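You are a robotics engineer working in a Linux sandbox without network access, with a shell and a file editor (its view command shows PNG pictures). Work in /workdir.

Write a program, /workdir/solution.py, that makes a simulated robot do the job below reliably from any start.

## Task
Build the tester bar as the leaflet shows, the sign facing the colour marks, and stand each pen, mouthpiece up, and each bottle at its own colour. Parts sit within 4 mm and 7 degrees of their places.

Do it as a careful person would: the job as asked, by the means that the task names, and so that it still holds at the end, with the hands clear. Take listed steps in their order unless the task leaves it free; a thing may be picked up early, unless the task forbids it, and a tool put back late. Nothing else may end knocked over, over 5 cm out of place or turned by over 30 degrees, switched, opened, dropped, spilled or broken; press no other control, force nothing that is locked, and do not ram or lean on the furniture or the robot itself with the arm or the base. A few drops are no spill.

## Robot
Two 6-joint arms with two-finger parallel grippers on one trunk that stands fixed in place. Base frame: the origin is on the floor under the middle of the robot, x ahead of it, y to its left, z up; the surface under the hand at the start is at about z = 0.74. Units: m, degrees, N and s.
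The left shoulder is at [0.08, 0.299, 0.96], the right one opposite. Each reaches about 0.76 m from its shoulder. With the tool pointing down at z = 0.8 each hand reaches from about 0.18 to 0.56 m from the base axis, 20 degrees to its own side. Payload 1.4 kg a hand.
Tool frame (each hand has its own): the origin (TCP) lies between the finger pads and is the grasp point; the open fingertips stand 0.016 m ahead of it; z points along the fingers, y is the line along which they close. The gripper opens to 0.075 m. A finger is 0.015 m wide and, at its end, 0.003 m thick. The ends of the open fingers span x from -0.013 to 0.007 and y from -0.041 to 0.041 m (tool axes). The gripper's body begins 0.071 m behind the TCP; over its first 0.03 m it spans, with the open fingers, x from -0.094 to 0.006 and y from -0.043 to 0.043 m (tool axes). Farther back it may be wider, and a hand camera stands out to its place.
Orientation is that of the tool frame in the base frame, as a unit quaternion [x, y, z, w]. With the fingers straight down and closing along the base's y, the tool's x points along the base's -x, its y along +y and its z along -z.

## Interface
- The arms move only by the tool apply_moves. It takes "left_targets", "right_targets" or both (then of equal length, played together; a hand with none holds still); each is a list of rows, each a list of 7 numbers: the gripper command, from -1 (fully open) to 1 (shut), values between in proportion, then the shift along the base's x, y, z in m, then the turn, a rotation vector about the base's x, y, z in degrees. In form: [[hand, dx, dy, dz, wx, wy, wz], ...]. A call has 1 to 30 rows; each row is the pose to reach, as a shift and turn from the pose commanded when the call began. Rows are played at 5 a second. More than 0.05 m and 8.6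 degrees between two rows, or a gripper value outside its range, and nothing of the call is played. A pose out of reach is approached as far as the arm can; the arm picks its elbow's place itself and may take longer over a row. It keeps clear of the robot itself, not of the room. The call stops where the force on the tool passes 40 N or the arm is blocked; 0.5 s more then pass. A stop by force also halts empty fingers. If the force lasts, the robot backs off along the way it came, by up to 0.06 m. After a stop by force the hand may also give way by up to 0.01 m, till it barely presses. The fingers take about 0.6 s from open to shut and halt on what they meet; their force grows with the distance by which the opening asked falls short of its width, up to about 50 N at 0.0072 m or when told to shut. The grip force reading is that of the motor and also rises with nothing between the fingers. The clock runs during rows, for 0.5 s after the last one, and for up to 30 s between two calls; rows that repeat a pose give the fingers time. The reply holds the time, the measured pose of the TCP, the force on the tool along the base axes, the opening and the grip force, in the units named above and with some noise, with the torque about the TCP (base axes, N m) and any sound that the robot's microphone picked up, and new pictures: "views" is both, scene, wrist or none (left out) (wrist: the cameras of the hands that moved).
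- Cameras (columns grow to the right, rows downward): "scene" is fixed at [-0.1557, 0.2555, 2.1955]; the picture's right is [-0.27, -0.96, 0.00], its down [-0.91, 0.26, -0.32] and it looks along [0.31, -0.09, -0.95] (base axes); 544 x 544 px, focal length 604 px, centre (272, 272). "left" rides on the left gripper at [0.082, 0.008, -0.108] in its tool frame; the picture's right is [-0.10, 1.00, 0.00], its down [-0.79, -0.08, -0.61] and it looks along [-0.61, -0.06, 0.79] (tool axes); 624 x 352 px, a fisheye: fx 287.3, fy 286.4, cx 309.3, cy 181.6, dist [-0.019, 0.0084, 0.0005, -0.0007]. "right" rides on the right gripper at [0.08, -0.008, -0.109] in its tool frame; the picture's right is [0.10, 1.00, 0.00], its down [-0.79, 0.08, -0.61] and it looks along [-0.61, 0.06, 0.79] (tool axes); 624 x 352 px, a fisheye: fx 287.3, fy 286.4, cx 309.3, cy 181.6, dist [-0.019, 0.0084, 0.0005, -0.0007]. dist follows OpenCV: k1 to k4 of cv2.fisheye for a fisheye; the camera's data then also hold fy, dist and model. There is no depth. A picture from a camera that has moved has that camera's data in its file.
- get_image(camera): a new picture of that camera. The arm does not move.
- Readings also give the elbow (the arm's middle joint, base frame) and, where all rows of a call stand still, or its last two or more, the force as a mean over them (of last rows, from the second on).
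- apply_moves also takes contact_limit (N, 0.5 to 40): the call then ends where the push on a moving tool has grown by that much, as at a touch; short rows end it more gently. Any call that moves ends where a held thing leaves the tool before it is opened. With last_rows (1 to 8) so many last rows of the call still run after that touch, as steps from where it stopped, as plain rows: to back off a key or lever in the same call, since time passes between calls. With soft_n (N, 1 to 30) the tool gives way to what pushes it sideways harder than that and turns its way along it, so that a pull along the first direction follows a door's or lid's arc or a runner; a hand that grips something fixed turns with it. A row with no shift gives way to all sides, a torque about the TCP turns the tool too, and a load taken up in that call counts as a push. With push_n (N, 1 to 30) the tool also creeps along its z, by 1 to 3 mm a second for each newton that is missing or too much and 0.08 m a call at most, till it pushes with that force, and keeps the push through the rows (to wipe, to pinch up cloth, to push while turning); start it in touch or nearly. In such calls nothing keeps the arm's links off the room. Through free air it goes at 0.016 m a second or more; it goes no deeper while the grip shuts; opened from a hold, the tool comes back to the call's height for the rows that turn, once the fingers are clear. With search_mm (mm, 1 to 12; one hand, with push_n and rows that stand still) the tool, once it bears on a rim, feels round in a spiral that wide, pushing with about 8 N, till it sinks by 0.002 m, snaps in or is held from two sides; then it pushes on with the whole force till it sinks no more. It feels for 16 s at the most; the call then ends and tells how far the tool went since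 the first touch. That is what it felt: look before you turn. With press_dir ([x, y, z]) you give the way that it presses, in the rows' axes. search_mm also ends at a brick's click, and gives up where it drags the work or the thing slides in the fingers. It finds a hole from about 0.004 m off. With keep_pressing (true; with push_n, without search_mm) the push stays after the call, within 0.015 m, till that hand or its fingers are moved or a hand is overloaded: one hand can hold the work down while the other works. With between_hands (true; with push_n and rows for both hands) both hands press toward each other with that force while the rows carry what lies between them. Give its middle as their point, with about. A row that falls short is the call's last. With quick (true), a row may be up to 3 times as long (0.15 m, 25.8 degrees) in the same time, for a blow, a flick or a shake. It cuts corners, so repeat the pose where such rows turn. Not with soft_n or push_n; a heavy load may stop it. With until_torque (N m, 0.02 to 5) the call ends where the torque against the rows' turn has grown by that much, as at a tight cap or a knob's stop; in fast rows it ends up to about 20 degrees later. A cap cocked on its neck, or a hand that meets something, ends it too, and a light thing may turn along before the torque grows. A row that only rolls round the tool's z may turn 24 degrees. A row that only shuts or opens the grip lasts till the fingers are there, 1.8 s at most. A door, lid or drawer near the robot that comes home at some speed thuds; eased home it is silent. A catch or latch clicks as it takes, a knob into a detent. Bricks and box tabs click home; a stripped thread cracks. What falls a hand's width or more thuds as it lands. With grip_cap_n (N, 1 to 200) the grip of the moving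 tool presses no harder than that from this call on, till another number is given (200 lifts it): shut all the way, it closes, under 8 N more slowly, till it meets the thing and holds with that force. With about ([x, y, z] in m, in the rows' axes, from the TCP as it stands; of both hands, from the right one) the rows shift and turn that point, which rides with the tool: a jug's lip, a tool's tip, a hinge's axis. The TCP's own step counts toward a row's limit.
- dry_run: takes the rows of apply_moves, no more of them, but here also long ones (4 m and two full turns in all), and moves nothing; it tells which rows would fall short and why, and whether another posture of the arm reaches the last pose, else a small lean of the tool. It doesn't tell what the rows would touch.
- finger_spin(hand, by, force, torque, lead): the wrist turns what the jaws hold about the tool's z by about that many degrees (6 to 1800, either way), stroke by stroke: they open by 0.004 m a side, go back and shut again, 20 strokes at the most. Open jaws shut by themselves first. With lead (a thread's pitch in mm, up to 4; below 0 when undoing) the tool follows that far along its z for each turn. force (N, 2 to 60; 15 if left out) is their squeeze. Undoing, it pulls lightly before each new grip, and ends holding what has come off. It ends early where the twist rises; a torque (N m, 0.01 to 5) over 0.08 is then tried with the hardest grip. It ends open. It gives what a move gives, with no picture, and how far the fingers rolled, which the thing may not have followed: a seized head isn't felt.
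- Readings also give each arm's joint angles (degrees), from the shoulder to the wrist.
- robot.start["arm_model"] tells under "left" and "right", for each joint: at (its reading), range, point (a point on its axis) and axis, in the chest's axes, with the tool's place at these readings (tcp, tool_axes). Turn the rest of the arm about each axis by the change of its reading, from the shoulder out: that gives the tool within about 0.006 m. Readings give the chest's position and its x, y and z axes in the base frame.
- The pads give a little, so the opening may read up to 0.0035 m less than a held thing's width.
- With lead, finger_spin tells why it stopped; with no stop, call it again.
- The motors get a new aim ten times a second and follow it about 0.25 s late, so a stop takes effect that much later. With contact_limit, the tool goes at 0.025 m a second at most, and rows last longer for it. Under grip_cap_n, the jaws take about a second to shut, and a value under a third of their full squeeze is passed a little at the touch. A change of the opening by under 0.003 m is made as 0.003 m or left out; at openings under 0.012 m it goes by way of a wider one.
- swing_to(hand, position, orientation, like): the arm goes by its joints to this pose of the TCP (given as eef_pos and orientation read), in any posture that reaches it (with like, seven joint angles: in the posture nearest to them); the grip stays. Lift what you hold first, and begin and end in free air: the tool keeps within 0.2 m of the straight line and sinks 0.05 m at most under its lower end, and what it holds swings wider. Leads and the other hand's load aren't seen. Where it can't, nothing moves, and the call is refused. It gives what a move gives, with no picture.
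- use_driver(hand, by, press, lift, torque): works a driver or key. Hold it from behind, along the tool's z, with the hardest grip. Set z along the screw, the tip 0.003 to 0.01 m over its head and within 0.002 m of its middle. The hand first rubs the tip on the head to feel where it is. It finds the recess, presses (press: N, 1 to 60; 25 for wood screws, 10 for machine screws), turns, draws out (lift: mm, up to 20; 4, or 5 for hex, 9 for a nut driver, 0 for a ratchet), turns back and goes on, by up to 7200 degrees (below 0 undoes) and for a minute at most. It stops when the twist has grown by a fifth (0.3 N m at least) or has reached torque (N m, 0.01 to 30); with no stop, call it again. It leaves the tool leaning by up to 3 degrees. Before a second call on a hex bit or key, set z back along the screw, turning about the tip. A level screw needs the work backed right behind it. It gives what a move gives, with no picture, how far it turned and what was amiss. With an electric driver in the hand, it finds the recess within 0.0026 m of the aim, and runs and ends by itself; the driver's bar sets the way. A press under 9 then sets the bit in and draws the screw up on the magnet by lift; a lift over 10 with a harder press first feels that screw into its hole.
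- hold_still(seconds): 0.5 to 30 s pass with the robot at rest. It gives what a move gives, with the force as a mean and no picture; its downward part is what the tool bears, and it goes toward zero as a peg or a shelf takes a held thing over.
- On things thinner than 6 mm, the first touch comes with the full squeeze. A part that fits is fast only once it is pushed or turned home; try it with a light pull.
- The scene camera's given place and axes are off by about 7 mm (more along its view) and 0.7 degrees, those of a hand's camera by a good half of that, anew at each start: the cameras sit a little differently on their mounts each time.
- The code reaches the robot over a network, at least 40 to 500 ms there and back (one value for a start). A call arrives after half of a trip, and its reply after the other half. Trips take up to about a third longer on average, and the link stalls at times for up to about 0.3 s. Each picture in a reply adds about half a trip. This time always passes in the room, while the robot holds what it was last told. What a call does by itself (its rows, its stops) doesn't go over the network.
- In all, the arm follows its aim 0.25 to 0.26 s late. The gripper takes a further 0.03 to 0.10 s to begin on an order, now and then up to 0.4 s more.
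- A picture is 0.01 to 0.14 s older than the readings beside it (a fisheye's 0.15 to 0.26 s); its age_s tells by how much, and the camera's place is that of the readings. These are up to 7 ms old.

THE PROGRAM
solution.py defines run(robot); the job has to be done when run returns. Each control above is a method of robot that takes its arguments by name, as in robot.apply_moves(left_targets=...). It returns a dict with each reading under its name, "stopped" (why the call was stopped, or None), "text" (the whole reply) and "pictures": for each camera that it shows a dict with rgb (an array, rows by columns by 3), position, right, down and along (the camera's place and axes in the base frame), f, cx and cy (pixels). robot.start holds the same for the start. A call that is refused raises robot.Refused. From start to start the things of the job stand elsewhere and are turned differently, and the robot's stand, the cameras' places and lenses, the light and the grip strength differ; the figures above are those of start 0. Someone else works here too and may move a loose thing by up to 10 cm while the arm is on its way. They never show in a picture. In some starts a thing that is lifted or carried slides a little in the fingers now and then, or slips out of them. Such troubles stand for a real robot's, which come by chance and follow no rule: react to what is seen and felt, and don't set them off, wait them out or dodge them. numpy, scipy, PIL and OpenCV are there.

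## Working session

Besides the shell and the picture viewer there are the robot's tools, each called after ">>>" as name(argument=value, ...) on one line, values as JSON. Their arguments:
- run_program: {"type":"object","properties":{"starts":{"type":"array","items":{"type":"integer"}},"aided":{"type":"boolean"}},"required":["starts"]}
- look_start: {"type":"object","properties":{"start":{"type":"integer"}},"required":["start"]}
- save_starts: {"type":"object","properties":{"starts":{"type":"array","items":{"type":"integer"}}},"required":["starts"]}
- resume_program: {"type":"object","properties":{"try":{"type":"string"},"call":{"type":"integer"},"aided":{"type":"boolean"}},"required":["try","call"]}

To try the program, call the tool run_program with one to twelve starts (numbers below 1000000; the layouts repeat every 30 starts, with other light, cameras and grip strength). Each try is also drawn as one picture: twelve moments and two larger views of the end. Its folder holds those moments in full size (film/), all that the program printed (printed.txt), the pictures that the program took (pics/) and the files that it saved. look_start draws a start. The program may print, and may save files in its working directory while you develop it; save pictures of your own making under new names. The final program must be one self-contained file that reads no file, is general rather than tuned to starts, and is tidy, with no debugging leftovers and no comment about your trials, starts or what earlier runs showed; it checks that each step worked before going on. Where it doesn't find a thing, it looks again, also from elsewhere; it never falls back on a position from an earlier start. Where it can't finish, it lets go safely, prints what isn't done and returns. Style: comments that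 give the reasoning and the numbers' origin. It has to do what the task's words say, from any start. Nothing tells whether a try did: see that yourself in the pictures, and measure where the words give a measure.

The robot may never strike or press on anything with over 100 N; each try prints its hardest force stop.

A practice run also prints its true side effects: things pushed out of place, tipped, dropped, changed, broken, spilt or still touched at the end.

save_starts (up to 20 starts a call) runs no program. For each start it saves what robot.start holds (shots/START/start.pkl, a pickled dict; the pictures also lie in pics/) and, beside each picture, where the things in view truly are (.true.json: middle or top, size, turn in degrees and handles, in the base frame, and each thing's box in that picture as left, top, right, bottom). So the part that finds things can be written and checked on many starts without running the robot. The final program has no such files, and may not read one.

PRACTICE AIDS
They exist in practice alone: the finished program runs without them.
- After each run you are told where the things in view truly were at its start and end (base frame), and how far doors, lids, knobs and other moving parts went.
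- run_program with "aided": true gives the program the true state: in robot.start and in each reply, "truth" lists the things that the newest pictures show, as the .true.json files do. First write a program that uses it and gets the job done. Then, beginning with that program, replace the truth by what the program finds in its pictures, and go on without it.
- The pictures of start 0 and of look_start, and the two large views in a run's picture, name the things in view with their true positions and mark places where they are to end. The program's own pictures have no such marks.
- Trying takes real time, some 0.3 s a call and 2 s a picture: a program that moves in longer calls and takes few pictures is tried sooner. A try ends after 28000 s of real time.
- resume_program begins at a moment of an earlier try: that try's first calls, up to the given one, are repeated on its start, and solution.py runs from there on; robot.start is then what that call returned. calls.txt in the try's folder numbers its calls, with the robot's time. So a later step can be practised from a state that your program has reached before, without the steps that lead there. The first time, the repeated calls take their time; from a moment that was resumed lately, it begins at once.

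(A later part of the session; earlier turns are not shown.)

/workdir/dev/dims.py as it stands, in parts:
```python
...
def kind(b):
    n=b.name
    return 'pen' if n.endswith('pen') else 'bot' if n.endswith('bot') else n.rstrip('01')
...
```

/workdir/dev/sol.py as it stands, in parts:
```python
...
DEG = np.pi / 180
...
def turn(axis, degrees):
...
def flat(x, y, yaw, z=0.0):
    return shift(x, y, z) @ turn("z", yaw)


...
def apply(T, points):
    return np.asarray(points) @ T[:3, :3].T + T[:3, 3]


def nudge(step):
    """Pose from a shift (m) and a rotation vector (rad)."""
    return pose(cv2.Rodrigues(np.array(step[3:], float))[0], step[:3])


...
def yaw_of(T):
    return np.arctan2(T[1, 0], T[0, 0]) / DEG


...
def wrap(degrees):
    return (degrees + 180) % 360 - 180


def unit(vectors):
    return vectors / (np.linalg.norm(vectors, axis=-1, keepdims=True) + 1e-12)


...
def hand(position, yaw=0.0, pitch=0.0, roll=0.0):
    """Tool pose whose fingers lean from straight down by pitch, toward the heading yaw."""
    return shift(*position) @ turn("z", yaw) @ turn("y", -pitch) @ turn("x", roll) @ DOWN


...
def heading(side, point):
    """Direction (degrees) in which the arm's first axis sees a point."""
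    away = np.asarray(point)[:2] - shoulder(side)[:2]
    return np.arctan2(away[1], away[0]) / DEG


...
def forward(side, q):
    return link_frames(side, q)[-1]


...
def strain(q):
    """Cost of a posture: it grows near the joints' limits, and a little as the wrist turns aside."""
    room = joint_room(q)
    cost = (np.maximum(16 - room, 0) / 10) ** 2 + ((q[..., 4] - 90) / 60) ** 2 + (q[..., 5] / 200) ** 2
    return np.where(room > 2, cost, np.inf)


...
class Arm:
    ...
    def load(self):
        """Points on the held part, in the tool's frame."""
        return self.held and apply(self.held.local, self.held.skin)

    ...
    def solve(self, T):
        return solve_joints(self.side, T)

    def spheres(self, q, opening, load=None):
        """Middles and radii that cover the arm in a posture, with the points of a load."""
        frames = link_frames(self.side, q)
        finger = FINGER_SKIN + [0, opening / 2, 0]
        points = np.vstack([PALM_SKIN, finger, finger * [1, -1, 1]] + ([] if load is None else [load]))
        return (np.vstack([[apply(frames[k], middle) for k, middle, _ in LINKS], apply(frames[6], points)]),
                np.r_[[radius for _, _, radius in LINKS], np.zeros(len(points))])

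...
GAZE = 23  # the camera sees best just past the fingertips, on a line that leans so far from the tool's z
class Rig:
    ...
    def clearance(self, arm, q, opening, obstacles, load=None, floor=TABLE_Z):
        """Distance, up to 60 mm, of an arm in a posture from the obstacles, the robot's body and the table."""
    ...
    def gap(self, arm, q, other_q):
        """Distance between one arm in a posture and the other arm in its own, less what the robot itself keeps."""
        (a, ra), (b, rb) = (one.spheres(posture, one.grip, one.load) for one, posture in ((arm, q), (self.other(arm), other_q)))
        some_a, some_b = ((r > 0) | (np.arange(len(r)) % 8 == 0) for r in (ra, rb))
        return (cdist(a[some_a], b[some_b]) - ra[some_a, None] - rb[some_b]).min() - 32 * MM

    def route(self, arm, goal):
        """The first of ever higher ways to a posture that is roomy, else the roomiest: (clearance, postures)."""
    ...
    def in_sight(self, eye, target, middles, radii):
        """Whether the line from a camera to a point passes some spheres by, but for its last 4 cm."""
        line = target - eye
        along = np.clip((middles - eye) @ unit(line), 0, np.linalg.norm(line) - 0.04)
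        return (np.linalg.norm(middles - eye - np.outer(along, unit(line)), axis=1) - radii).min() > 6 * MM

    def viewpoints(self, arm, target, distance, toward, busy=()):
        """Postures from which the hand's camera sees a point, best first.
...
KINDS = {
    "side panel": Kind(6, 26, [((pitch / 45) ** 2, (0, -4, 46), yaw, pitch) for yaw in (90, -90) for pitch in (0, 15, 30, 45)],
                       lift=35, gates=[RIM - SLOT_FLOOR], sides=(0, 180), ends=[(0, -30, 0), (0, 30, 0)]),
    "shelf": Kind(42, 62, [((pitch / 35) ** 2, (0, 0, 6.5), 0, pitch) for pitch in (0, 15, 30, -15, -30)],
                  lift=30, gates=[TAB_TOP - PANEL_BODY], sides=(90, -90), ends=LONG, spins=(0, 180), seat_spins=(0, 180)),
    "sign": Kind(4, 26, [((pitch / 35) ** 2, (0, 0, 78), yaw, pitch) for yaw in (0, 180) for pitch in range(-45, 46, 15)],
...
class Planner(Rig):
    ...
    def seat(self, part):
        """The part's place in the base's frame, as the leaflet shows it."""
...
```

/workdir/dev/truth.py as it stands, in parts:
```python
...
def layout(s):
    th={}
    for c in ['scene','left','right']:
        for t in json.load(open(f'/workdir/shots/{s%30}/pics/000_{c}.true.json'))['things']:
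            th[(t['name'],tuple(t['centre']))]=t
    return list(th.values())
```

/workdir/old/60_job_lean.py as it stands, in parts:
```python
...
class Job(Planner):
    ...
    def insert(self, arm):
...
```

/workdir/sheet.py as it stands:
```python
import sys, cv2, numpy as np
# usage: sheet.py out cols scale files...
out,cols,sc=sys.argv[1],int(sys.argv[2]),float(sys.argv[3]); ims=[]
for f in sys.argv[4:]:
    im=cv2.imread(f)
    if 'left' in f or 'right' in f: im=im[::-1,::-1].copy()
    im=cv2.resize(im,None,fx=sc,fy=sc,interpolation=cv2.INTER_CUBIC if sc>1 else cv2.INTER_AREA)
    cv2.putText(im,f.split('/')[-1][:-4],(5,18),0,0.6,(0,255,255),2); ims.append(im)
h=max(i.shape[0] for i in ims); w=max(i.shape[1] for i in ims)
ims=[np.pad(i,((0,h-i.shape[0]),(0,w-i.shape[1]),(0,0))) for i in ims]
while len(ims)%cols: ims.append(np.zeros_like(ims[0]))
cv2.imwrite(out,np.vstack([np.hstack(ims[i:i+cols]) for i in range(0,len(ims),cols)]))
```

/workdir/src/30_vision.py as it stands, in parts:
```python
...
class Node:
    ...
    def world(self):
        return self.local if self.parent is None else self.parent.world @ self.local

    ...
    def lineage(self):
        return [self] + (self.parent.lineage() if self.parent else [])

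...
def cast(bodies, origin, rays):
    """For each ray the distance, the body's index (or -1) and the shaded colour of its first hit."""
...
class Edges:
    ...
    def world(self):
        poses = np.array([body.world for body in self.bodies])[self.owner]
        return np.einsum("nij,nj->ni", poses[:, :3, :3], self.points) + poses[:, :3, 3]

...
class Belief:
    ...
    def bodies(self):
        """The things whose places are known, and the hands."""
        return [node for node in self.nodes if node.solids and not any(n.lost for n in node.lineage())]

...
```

View /tmp/a.jpg

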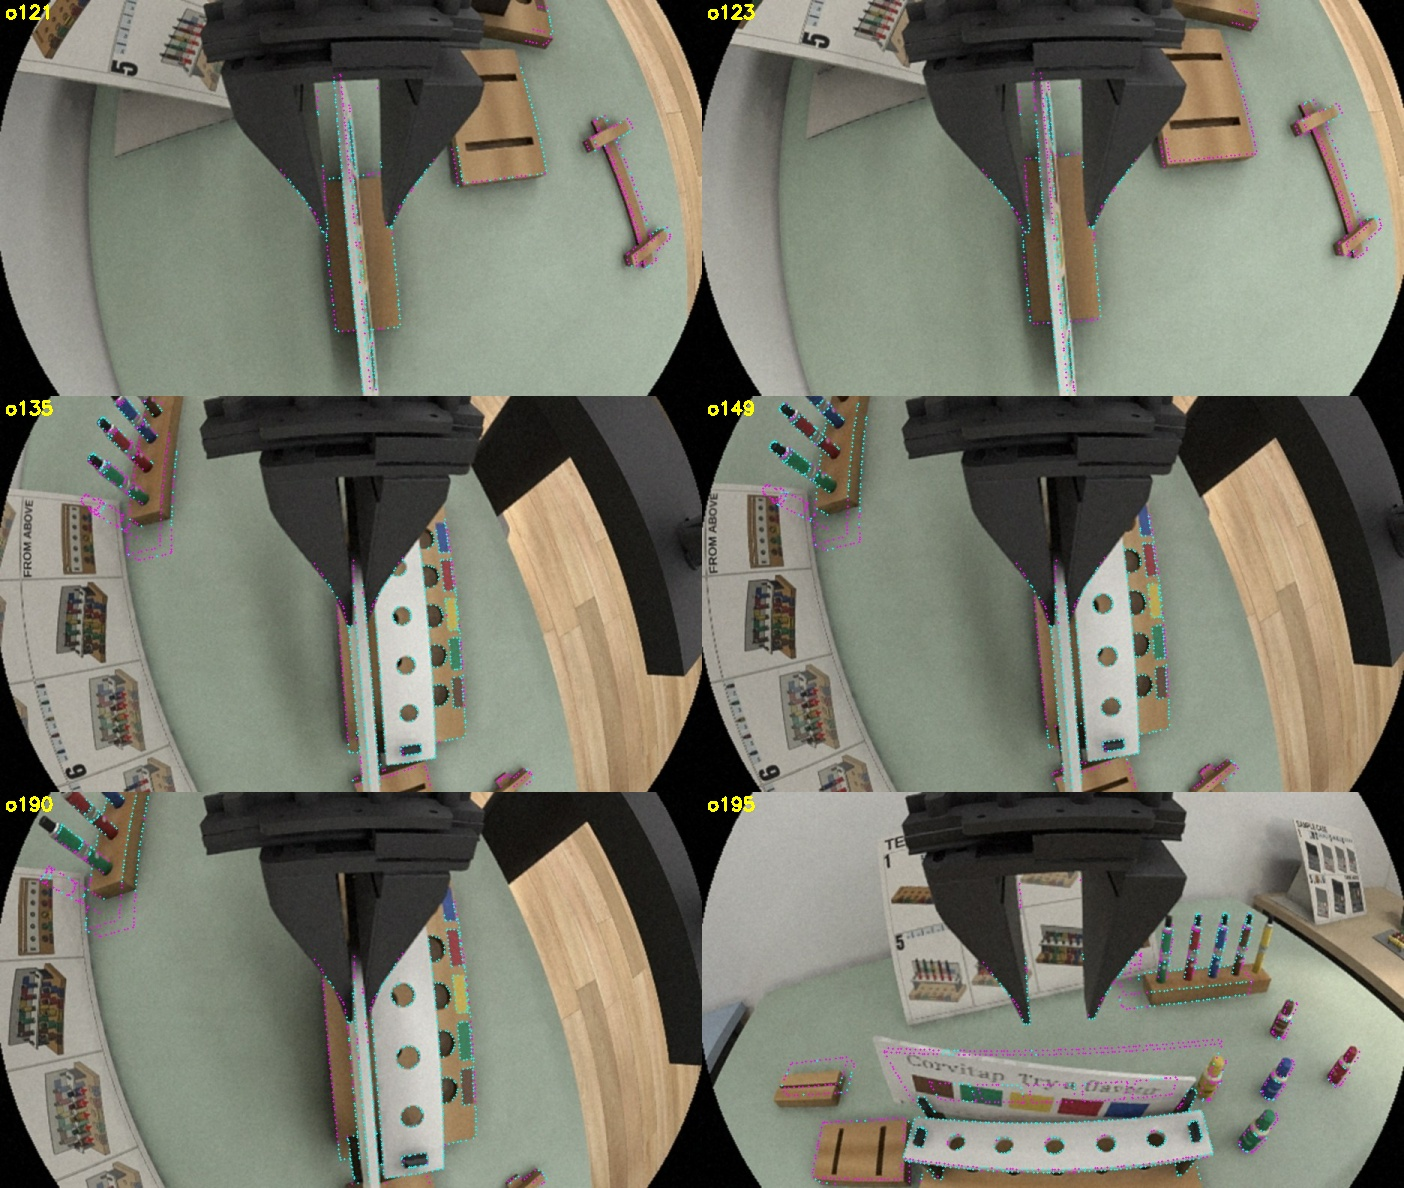

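```bash
cd /workdir; cat dev/truth.py | head -30; ls runs/018_start21 | tail -30 | tr '\n' ' '; cat > /tmp/t.py <<'E'
import sys,pickle; sys.path.insert(0,'/workdir/dev')
from devrun import *
import truth
for s in (21,):
    L=truth.layout(s)
    for k,v in (L.items() if isinstance(L,dict) else enumerate(L)):
        if 'sign' in str(k)+str(v) : print(k,v)
o=pickle.load(open('/workdir/runs/018_start21/ob_135.pkl','rb'))
for t in o['truth']:
    if 'sign' in t['name'] or 'base' in t['name']: print(t)
for n in (118,140):
    J=pickle.load(open(f'/workdir/runs/018_start21/ck_{n}.pkl','rb'))
    B=J.bench
    print(n,B.roots[4].name,B.roots[4].world[:3,3],yaw_of(B.roots[4].world),B.sign.local[:3,3],B.sign.world[:3,3])
E
OMP_NUM_THREADS=1 python3 /tmp/t.py; sed -n 115,140p runs/018_start21/calls.txt | cut -c1-150; head -12 runs/018_start21/out.txt | cut -c1-300
```

```text
import json
def layout(s):
    th={}
    for c in ['scene','left','right']:
        for t in json.load(open(f'/workdir/shots/{s%30}/pics/000_{c}.true.json'))['things']:
            th[(t['name'],tuple(t['centre']))]=t
    return list(th.values())
o171.jpg o178.jpg o185.jpg o190.jpg o193.jpg o195.jpg o197.jpg ob_051.pkl ob_054.pkl ob_060.pkl ob_076.pkl ob_083.pkl ob_088.pkl ob_102.pkl ob_109.pkl ob_115.pkl ob_135.pkl ob_142.pkl ob_149.pkl ob_153.pkl ob_155.pkl ob_164.pkl ob_171.pkl ob_178.pkl ob_185.pkl ob_190.pkl out.txt pics printed.txt solution.py 4 {'name': 'sign', 'centre': [0.64, 0.539, 0.79], 'size': [0.248, 0.004, 0.088], 'yaw': -94.0, 'tilt': 2, 'foot_top_z': [0.746, 0.834], 'box': [574, 240, 625, 294]}
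{'name': 'tester bar base', 'centre': [0.442, 0.234, 0.751], 'size': [0.26, 0.12, 0.022], 'yaw': -106.0, 'tilt': 0, 'foot_top_z': [0.74, 0.761]}
{'name': 'sign', 'centre': [0.497, 0.237, 0.904], 'size': [0.248, 0.004, 0.088], 'yaw': -106.0, 'tilt': 0, 'foot_top_z': [0.859, 0.948]}
118 sign block [0.6115 0.5714 0.7397] -90.99398344354012 [0.0003 0.0003 0.006 ] [0.6118 0.5711 0.7457]
140 sign block [0.6126 0.5745 0.7396] -90.55055343903321 [-0.0394  0.0002  0.0652] [0.5018 0.2332 0.8718]
115 283.6 s get_image
116 286.2 s apply_moves
117 289.4 s apply_moves
118 289.7 s get_image
119 296.8 s apply_moves
120 302.1 s apply_moves
121 302.5 s get_image
122 305.1 s apply_moves
123 305.5 s get_image
124 310.5 s apply_moves
125 312.4 s apply_moves
126 313.8 s apply_moves
127 315.1 s apply_moves
128 316.6 s apply_moves
129 318.2 s apply_moves
130 321.5 s apply_moves
131 323.4 s apply_moves
132 326.0 s apply_moves
133 331.8 s apply_moves
134 337.7 s apply_moves
135 338.2 s get_image
136 341.0 s apply_moves
137 342.8 s apply_moves
138 344.1 s apply_moves
139 345.5 s hold_still
140 347.4 s apply_moves
 [pic 3 scene t=11]
leaflet 0.49; base 0.64; panel block 0.91; shelf rest 0.66; sign block 0.85; pen block 0.55; blue 0.87; red 0.87; yellow 0.88; green 0.85; brown 0.89;  [pic 5 right t=47]
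unseen ['sign block', 'blue bottle', 'yellow bottle', 'brown bottle']
 [pic 7 right t=52]
unseen ['sign block', 'yellow bottle', 'brown bottle']
 [pic 9 left t=57]
unseen ['brown bottle']
 [pic 11 left t=62]
unseen ['brown bottle']
 [pic 13 right t=67]
== CK 13 next side panel cpu 38
 [pic 15 right t=70]
```

```bash
cd /workdir; python3 - <<'E'
import cv2,numpy as np
a=cv2.imread('runs/018_start21/o009.jpg'); b=cv2.imread('runs/018_start21/o118.jpg'); c=cv2.imread('runs/018_start21/o093.jpg'); d=cv2.imread('runs/018_start21/o123.jpg')
cv2.imwrite('/tmp/a.jpg',np.vstack([np.hstack([a,c]),np.hstack([b,d])]))
E
ls runs/018_start21/film; cat runs/018_start21/printed.txt | head
```

```text
00_0s.png
01_47s.png
02_70s.png
03_100s.png
04_122s.png
05_148s.png
06_177s.png
07_213s.png
08_260s.png
09_322s.png
10_379s.png
11_441s.png
```

View /tmp/a.jpg

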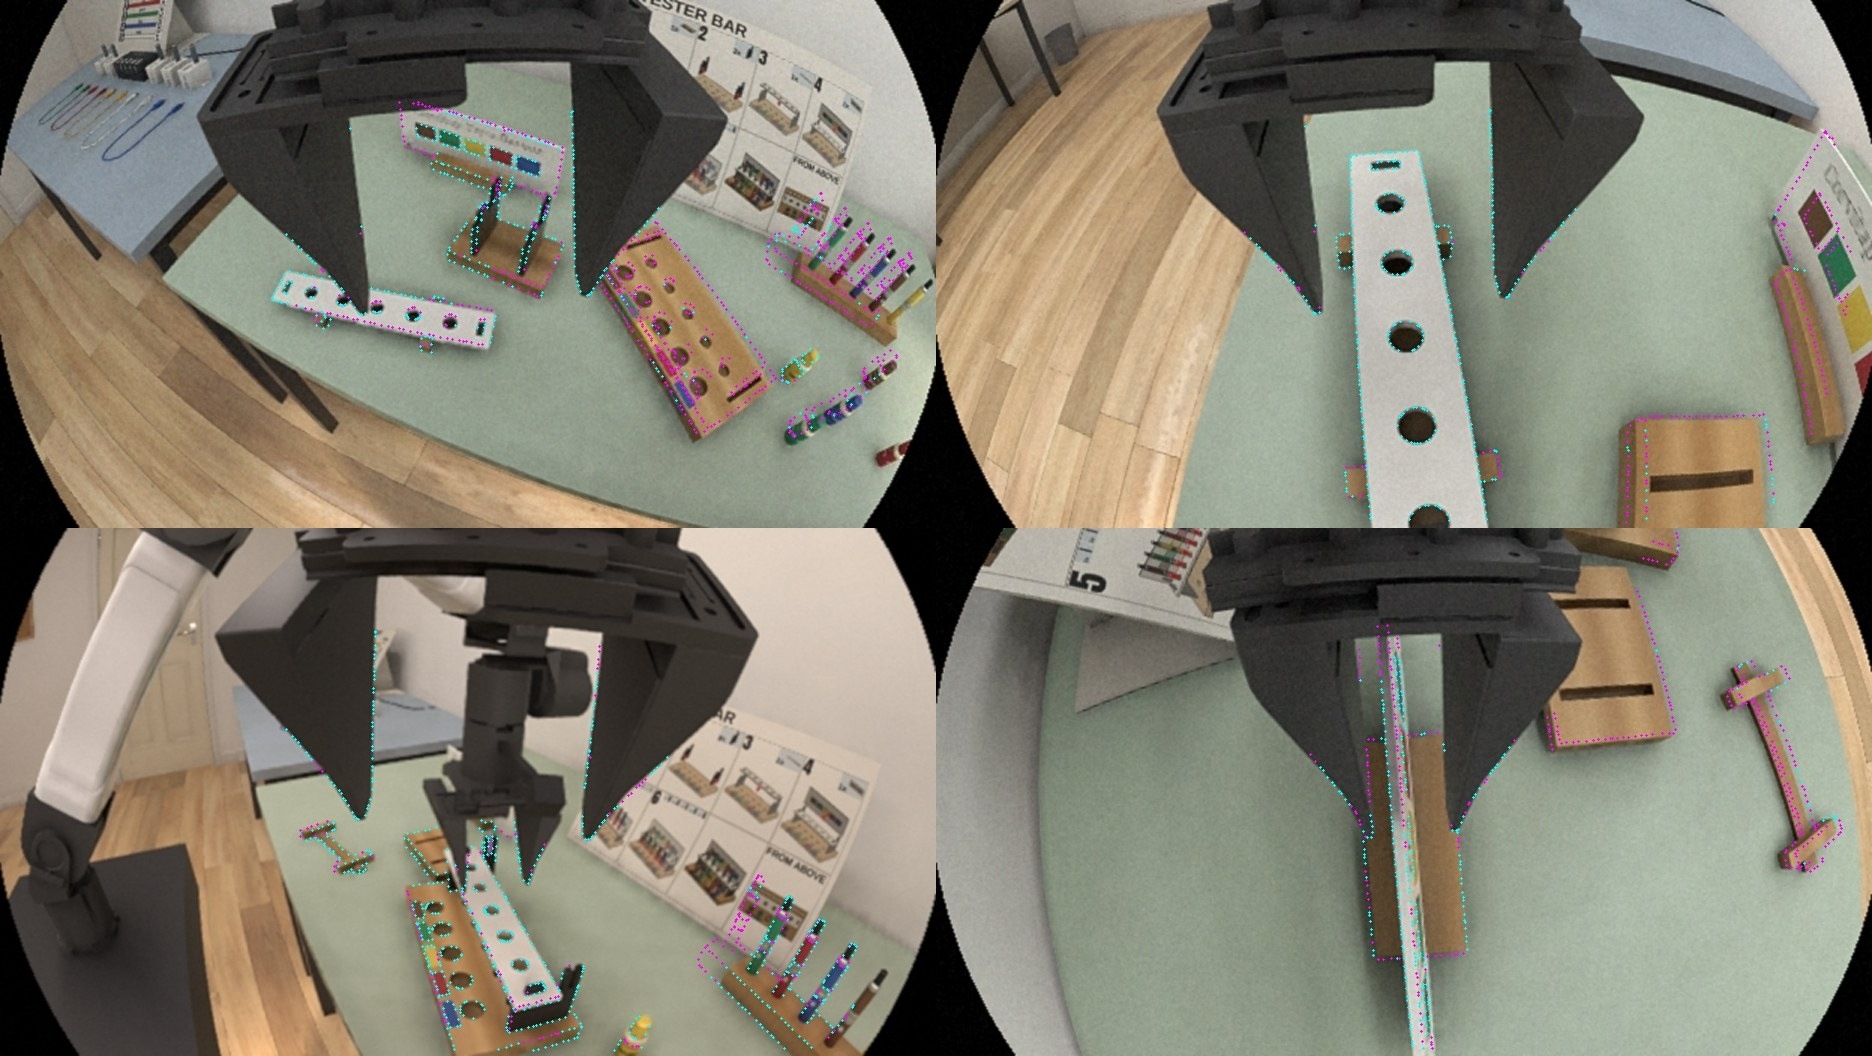

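```bash
cd /workdir; python3 sheet.py /tmp/a.jpg 2 1.0 runs/018_start21/film/09_322s.png runs/018_start21/film/10_379s.png; python3 - <<'E'
import sys,pickle; sys.path.insert(0,'/workdir/dev')
from devrun import *
o=pickle.load(open('/workdir/runs/018_start21/ob_135.pkl','rb'))
for j in o['joints']: print(j[0], (j[1][:6]+j[1][6:])/DEG, j[2])
o=pickle.load(open('/workdir/runs/018_start21/ob_142.pkl','rb'))
for j in o['joints']: print(j[0], (j[1][:6]+j[1][6:])/DEG, j[2])
E
ls runs/018_start21/pics | head; sed -n 100,118p runs/018_start21/out.txt | cut -c1-250
```

```text
[ 28.3366  40.0216  69.9997  72.2872 119.985  -79.702 ] [-4.0924  0.1174  0.2617  3.7131 -1.7291  3.1986] 0.0034
[-18.0039  -6.2144 100.117   79.8307  89.803    2.199 ] [ 2.7508 -0.4682 -0.0517 -4.1861 -0.0604 -2.3649] 0.075
[ 28.9168  40.5494  70.487   72.7172 122.6084 -79.4965] [-4.0743  0.1885  0.2871  3.6152 -1.6723  3.3233] 0.0034
[-18.0643  -6.3074 100.2186  79.8244  89.7734   2.2069] [ 2.7546 -0.4405 -0.0784 -4.1979 -0.046  -2.3662] 0.075
000_left.json
000_left.png
000_right.json
000_right.png
000_scene.json
000_scene.png
004_scene.json
004_scene.png
007_right.json
007_right.png
obs base 0.95   jump? shelf 0.77 0.77 [-1  0  0  0  0  0]
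 0.77 0.93 (array([ 0.1, -1.2,  0.5]), array([0. , 0.6]), 179.9, ('T', [-1, 0, 1], 1))
 [pic 118 right t=289]
placed 0.82 (array([ 0.1, -0.7, -0.1]), array([ 0.3, -0.4]), 0.1, ('T', [-1, 0, 0], 0))
== CK 118 next sign cpu 71
plan sign 3.23263366290493 left (1, 2, 0)
 [pic 121 left t=302]
approach True 0.72 (0.0013574718380239045, 0.744218822032212)
 [pic 123 left t=305]
approach True 0.68 (0.0029863582359353296, 0.8471906506531881)
width 0.0034
 [pic 135 left t=338]
obs base 0.84 0.94 (array([ 7.6,  7.8, 56.8]), array([-3.2, -0.7]), 0.6, ('T', [-18, 8, 59], 0))
something holds the left hand back
== CK 140 next sign cpu 77
plan sign 0.5007406662756115 left (1, 0, 0)
 [pic 142 left t=349]
obs base 0.85 0.95 (array([ 1.7,  6.2, 56.1]), array([-0.5, -0.1]), 0.0, ('T', [-22, 7, 60], 3))
 [pic 149 left t=359]
```

View /tmp/a.jpg

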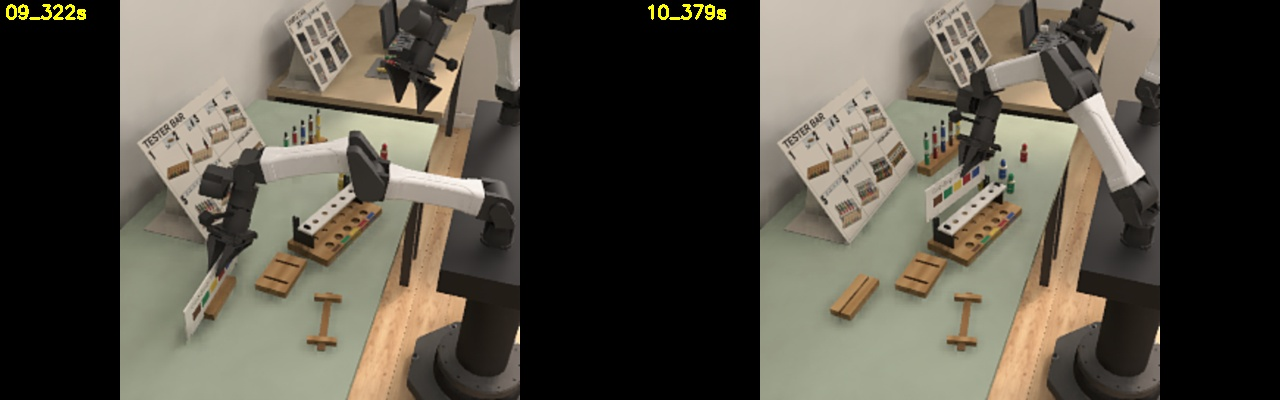

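```bash
cd /workdir; cat > /tmp/t.py <<'E'
import sys,pickle; sys.path.insert(0,'/workdir/dev')
from devrun import *
J=pickle.load(open(f'/workdir/runs/018_start21/ck_140.pkl','rb'))
B=J.bench; arm=J.arms[0]; w=J.arms[1]; part=B.sign; kind=KINDS['sign']
planned=B.base.world@J.seat(part)
busy=arm.solve(planned@kind.put_poses[1,0]); target=planned[:3,3]+(0,0,.044)
print(busy.round(0)); print(target)
n=0
for q in J.viewpoints(w,target,.22,yaw_of(B.base.world)+kind.sides,busy):
    sp,way=J.route(w,q); T=forward('right',q)@w.camera.local
    print(q.round(0),round(sp,4),T[:3,3].round(3),[round(J.gap(w,q,b),3) for b in busy]); n+=1
    if n>8: break
print(n)
E
OMP_NUM_THREADS=1 python3 /tmp/t.py; for s in 14 15 16 17 18 19 20 21 22 23 24 25; do python3 - <<E
import sys,pickle,glob; sys.path.insert(0,'/workdir/dev')
from devrun import *
f=sorted(glob.glob('/workdir/runs/018_start$s/ck_*.pkl'),key=lambda f:int(f.split('_')[-1][:-4]))
J=pickle.load(open(f[-1],'rb'))
print($s,[ (a.joints.errors[:6]/DEG).round(1).tolist() for a in J.arms], [ (nudge(np.zeros(6))[:3,3]*0+a.camera.local[:3,3]*1000).round(1).tolist() for a in J.arms])
E
done
```

```text
[[ 24.  38.  73.  75. 119. -77.]
 [ 24.  39.  77.  70. 119. -77.]
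 [ 24.  42.  81.  64. 119. -77.]
 [ 27.  41.  72.  75. 119. -73.]]
[0.474  0.2446 0.8451]
0
14 [[1.0, 0.3, -0.4, 3.0, 1.2, -2.3], [-0.9, 0.5, 0.2, 3.9, -0.1, -0.9]] [[78.2, 6.0, -109.7], [76.9, -8.9, -103.8]]
15 [[2.9, 0.1, -1.1, -3.8, 1.1, 2.7], [-2.7, 0.8, -0.6, 2.9, 1.6, -0.4]] [[77.6, 8.2, -108.3], [73.9, -9.2, -105.3]]
16 [[0.1, -0.2, -0.6, -2.9, 1.6, 1.0], [-0.9, 0.6, -1.2, -2.8, -1.8, -1.3]] [[76.9, 7.5, -105.8], [87.6, -9.8, -113.6]]
17 [[-1.3, 0.7, -0.1, 2.7, -1.2, -4.2], [0.3, 0.6, -0.7, 2.0, -0.8, -1.7]] [[80.1, 9.3, -102.8], [81.1, -11.1, -111.1]]
18 [[-1.7, 0.5, -0.7, 1.8, -0.1, 1.0], [1.0, 0.5, -0.5, -1.6, 0.0, -0.8]] [[81.2, 6.2, -105.6], [75.6, -6.7, -103.0]]
19 [[-2.5, -0.0, -0.3, 0.5, -2.0, 3.8], [-1.6, 0.2, -0.7, 1.6, -1.7, 2.8]] [[87.0, 9.0, -110.2], [84.5, -8.9, -105.2]]
20 [[-2.2, 0.5, -0.8, 1.9, -0.7, 0.9], [1.6, -0.4, 0.2, -2.4, 1.3, 2.4]] [[81.4, 4.6, -102.3], [78.4, -9.7, -108.2]]
21 [[-4.1, 0.3, 0.1, 3.6, -1.6, 3.2], [2.8, -0.4, 0.0, -4.4, 0.1, -2.2]] [[81.5, 8.8, -110.1], [80.7, -7.5, -107.0]]
22 [[-0.2, 0.0, -0.3, -0.1, 1.0, -2.0], [0.4, -0.1, 0.0, -0.7, 0.8, 2.4]] [[82.5, 6.1, -107.9], [80.6, -7.9, -107.5]]
23 [[0.3, 0.2, 0.1, 0.4, -1.5, -1.4], [-0.3, -0.1, 0.6, 1.6, 0.3, -3.4]] [[78.2, 10.0, -104.0], [82.7, -8.9, -112.9]]
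24 [[0.2, -0.0, -0.1, -0.6, -1.7, -4.4], [0.1, 0.3, -0.3, 1.4, 2.2, -0.3]] [[83.1, 9.4, -108.7], [80.9, -7.8, -110.9]]
25 [[1.6, -0.5, -0.2, -1.1, 0.3, -0.6], [-1.2, 0.9, -0.4, 2.0, 1.7, -0.7]] [[83.1, 10.4, -111.0], [79.3, -7.5, -104.8]]
```

```bash
cd /workdir; cat > /tmp/t.py <<'E'
import sys,pickle; sys.path.insert(0,'/workdir/dev')
from devrun import *
J=pickle.load(open(f'/workdir/runs/018_start21/ck_140.pkl','rb')); self=J
B=J.bench; a0=J.arms[0]; arm=J.arms[1]; part=B.sign; kind=KINDS['sign']
planned=B.base.world@J.seat(part)
busy=a0.solve(planned@kind.put_poses[1,0]); target=planned[:3,3]+(0,0,.044); distance=.22; toward=yaw_of(B.base.world)+kind.sides
own, options = heading(arm.side, target), []
for yaw, down, far in itertools.product(own + np.arange(-90, 91, 15), (25, 38, 50, 65), (1, 1.2, 1.5, 2)):
    T = hand((0, 0, 0), yaw, 90 - down - GAZE)
    eye = apply(flat(*target[:2], yaw, target[2]) @ turn("y", down), (-far * distance, 0, 0))
    T[:3, 3] = eye - apply(T, arm.camera.local[:3, 3])
    q = arm.solve(T)
    aside = np.abs(wrap(yaw - np.array(toward))).min()
    options.append((strain(q) + 2.5 * (far - 1) + (aside / 35) ** 2 + ((down - 48) / 25) ** 2, q, eye,yaw,down,far))
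obstacles, other = self.obstacles(), self.other(arm)
things = [body for body in self.bench.bodies() if self.bench.table in body.lineage()]
screens = [other.spheres(posture, other.width) for posture in busy[1:3]]
for cost, q, eye,*o in sorted(options, key=lambda option: option[0])[:45]:
    if cost<np.inf: print(round(cost,1),np.round(o,1),round(self.clearance(arm, q, arm.grip, obstacles, arm.load),3),round(min(self.gap(arm, q, posture) for posture in busy),3),round(cast(things, eye, unit(target - eye)[None])[0][0]-np.linalg.norm(target - eye),3),[self.in_sight(eye, target, *screen) for screen in screens + [[a[:8] for a in arm.spheres(q, 0)]]])
print(sum(o[0]<np.inf for o in options))
E
OMP_NUM_THREADS=1 python3 /tmp/t.py
```

```text
3.2 [37.8 25.   1. ] 0.036 -0.064 inf [True, True, True]
3.4 [22.8 25.   1.2] 0.02 -0.063 inf [True, True, True]
3.4 [22.8 25.   1.5] 0.017 -0.089 inf [True, True, True]
3.5 [37.8 25.   1.2] 0.024 -0.092 inf [True, True, True]
4.3 [37.8 25.   1.5] 0.016 -0.071 inf [True, True, True]
4.4 [52.8 25.   1. ] 0.041 -0.085 inf [True, False, True]
4.7 [22.8 25.   2. ] -0.008 -0.049 inf [True, True, True]
4.9 [52.8 25.   1.2] 0.039 -0.097 inf [True, False, True]
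5.5 [37.8 38.   2. ] 0.024 -0.065 inf [True, True, True]
5.6 [37.8 25.   2. ] 0.021 -0.004 inf [True, True, True]
5.6 [52.8 25.   1.5] 0.041 -0.06 inf [True, False, True]
6.2 [52.8 38.   2. ] 0.032 -0.051 inf [False, False, True]
6.2 [67.8 25.   1. ] 0.053 -0.084 inf [True, False, True]
6.7 [67.8 25.   1.2] 0.044 -0.09 inf [True, False, True]
6.9 [52.8 25.   2. ] 0.046 0.027 inf [True, False, True]
7.4 [82.8 25.   1.2] 0.06 -0.081 0.121 [True, False, True]
7.5 [67.8 25.   1.5] 0.047 -0.058 inf [True, False, True]
8.2 [82.8 25.   1.5] 0.06 -0.063 0.121 [True, False, True]
8.3 [67.8 38.   2. ] 0.06 -0.038 inf [False, False, True]
8.7 [67.8 25.   2. ] 0.06 0.015 inf [True, False, True]
9.5 [82.8 25.   2. ] 0.06 0.018 0.121 [True, False, True]
21
```

```bash
cd /workdir; grep -n -B12 -A6 "slipped" runs/018_start25/out.txt | cut -c1-220; grep -h "stopped:" runs/*/out.txt | sed 's/[0-9.]\+/N/g' | sort | uniq -c | sort -rn | head; grep -c "^width" runs/01[4-8]*/out.txt | awk -F: '{s+=$2} END {print s}'; grep -h "jump?" runs/018*/out.txt | sed 's/.*jump? //' | awk '{ if ($(NF-7)!="" ) print }' | python3 -c "
import sys,re
for l in sys.stdin:
    m=re.match(r'(.*) (\d\.\d+) (\d\.\d+) \[(.*)\]',l)
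    if m and float(m[3])>float(m[2])+.13: print(l.rstrip())
"
```

```text
84- 0.70 (array([-0.1,  0.5, -0.3]), array([ 0. , -0.5]), 0.1, ('T', [0, 1, 1], 0))
85- [pic 95 right t=235]
86-placed 1.0 (array([ 0. ,  0.2, -0.1]), array([ 0.2, -0.1]), -0.9, ('T', [0, 1, 0], 0))
87-== CK 95 next shelf cpu 76
88-plan shelf 0.12342521597061926 left (0, 1, 0)
89- [pic 97 left t=241]
90-approach True 0.96 (0.00274594678841378, 0.493737825594546)
91- [pic 99 left t=243]
92-approach True 0.94 (0.0032333924203310225, 0.7664353563432152)
93-width 0.0413
94-   STOP 104
95-the left arm stopped: stopped in row 5 (left hand): the held thing left the tool; the commanded pose is now the measured one
96:the shelf has slipped out of the fingers
97-== CK 106 next shelf cpu 77
98-Traceback (most recent call last):
99-  File "/workdir/dev/devrun.py", line 72, in whole
100-    J.work(); print('DONE',len(J.done),J.inspected); J.save('worked'); J.finish()
101-    ~~~~~~^^
102-  File "/workdir/dev/sol.py", line 1986, in work
     90 the left arm stopped: a row fell short
      2 the left arm stopped: stopped in row N (left hand): the held thing left the tool; the commanded pose is now the measured one
      1 the left arm stopped: stopped in row N (left hand): the force on the tool passed its limit at N N (the readings are from after the stop); the commanded pose is now the measured one
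251
side panel 0.2 0.79 [ 0 -3  5  0  0  0]
side panel 0.69 0.85 [ 0  0 -1  1  0  0]
side panel 0.0 0.83 [ 0  0  0 -1  0  0]
side panel 0.69 0.89 [ 0  0 -2  0  0  0]
green pen 0.0 0.85 [0 3 0 2 0 0]
blue bottle 0.76 1.0 [ 0 -1  2 -1  0  0]
yellow bottle 0.39 0.59 [0 0 3 0 0 0]
green bottle 0.72 0.86 [ 0  0  1 -1  0  0]
yellow bottle 0.31 0.6 [ 0  1  1 -1  0  0]
side panel 0.59 0.88 [ 0  1 -2  0  0  0]
side panel 0.45 0.65 [ 0  0 -4 -1  0  0]
sign 0.46 0.76 [ 9  0 -1  0  0 -1]
brown pen 0.7 0.97 [ -1   1 -10   1   0   0]
blue bottle 0.67 0.81 [ 0 -1  3  0  0  0]
side panel 0.74 0.88 [ 0  0 -3  0  0  0]
side panel 0.71 0.86 [0 0 3 0 0 0]
side panel 0.7 0.91 [ 0  0 -2  0  0  0]
shelf 0.36 0.63 [-1  0 -3  0  6  0]
shelf 0.28 0.43 [ -1   0  -6   0 -12   0]
shelf 0.28 0.42 [ -1   0  -6   0 -12   0]
red pen 0.58 0.92 [0 6 0 4 0 0]
blue pen 0.79 0.94 [ 0  0 -6  0  0  0]
brown pen 0.67 0.96 [0 7 1 5 0 0]
side panel 0.45 0.91 [ 0  2 -4  3  0  0]
sign 0.12 0.32 [-19   2 -11   5   2  -6]
side panel 0.7 0.87 [ 0  0 -4  0  0  0]
side panel 0.6 0.85 [ 0  0 -2  1  0  0]
side panel 0.59 0.92 [ 0 -1  3 -2  0  0]
side panel 0.52 0.83 [ 0  1 -3  1  0  0]
side panel 0.67 0.93 [ 0  0  3 -1  0  0]
sign 0.66 0.82 [0 0 0 0 0 0]
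side panel 0.63 0.96 [ 0 -1  6 -1  0  0]
side panel 0.59 0.93 [ 0  0 -3  0  0  0]
side panel 0.72 0.86 [ 0  0 -2  0  0  0]
side panel 0.57 0.92 [0 0 3 0 0 0]
side panel 0.61 0.86 [ 0  0 -2  1  0  0]
side panel 0.68 0.93 [ 0  0 -4 -1  0  0]
side panel 0.71 0.92 [ 0 -1  3  0  0  0]
brown pen 0.65 0.92 [0 2 0 1 0 0]
```

```bash
cd /workdir; grep -l "left the tool" runs/*/out.txt; for f in $(grep -l "left the tool" runs/*/out.txt | grep -v 018_start25); do grep -n -B14 -A3 "left the tool" $f | cut -c1-200; done; sed -n 100,106p runs/018_start25/calls.txt; grep -l "brown pen 0.7 0.97\|blue pen 0.79 0.94" runs/018*/out.txt;  grep -h -B5 -A4 "brown pen 0.7 0.97" runs/018*/out.txt | cut -c1-200
```

```text
runs/016_start2/out.txt
runs/018_start25/out.txt
131-plan sign 6.431360483624475 left (1, 8, 0)
132- [pic 138 left t=323]
133-approach True 0.73 (0.001212780345544189, 1.075630817956304)
134- [pic 140 left t=325]
135-approach True 0.71 (0.0012711550028029412, 1.315053793871745)
136-   STOP time_s: 337.1
137-left_eef_pos: [0.6588, 0.5565, 0.8122]
138-left_orientation: [0.662, 0.678, 0.321, 0.003]
139-left_wrist_force: [1.8, 0.2, 0.2]
140-left_wrist_torque: [-0.05, 0.06, -0.01]
141-left_grip_width: 0.0167
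142-left_gripper_force: 0.3
143-left_joint angles: [-15.2, 69.6, 0.0, 49.1, 27.7, 107.6, -109.3]
144-left_elbow: [
145:the left arm stopped: stopped in row 6 (left hand): the held thing left the tool; the commanded pose is now the measured one
146-== CK 148 next sign cpu 82
147-plan sign 6.288169306010029 left (2, 8, 0)
148- [pic 150 left t=343]
100 245.6 s apply_moves
101 247.1 s apply_moves
102 249.3 s apply_moves
103 253.5 s apply_moves
104 255.7 s apply_moves
105 256.7 s swing_to
106 257.8 s hold_still
runs/018_start18/out.txt
runs/018_start20/out.txt
 [pic 312 right t=509]
approach True 0.92 (0.0008480656805171442, 0.23225212139304222)
width 0.0126
 [pic 319 left t=532]
 [pic 320 right t=532]
obs base 0.86   jump? brown pen 0.7 0.97 [ -1   1 -10   1   0   0]
 0.97 0.84 (array([ 0.2, -5. , 73.7]), array([-0.2, -0.2]), 0.1, ('T', [-1, -4, 73], 0))
 [pic 327 left t=540]
 [pic 328 right t=540]
obs base 0.87 0.93 0.82 (array([-0.9, -2.4, 58.9]), array([0.2, 0.3]), 0.0, ('T', [0, -1, 58], 0))
```

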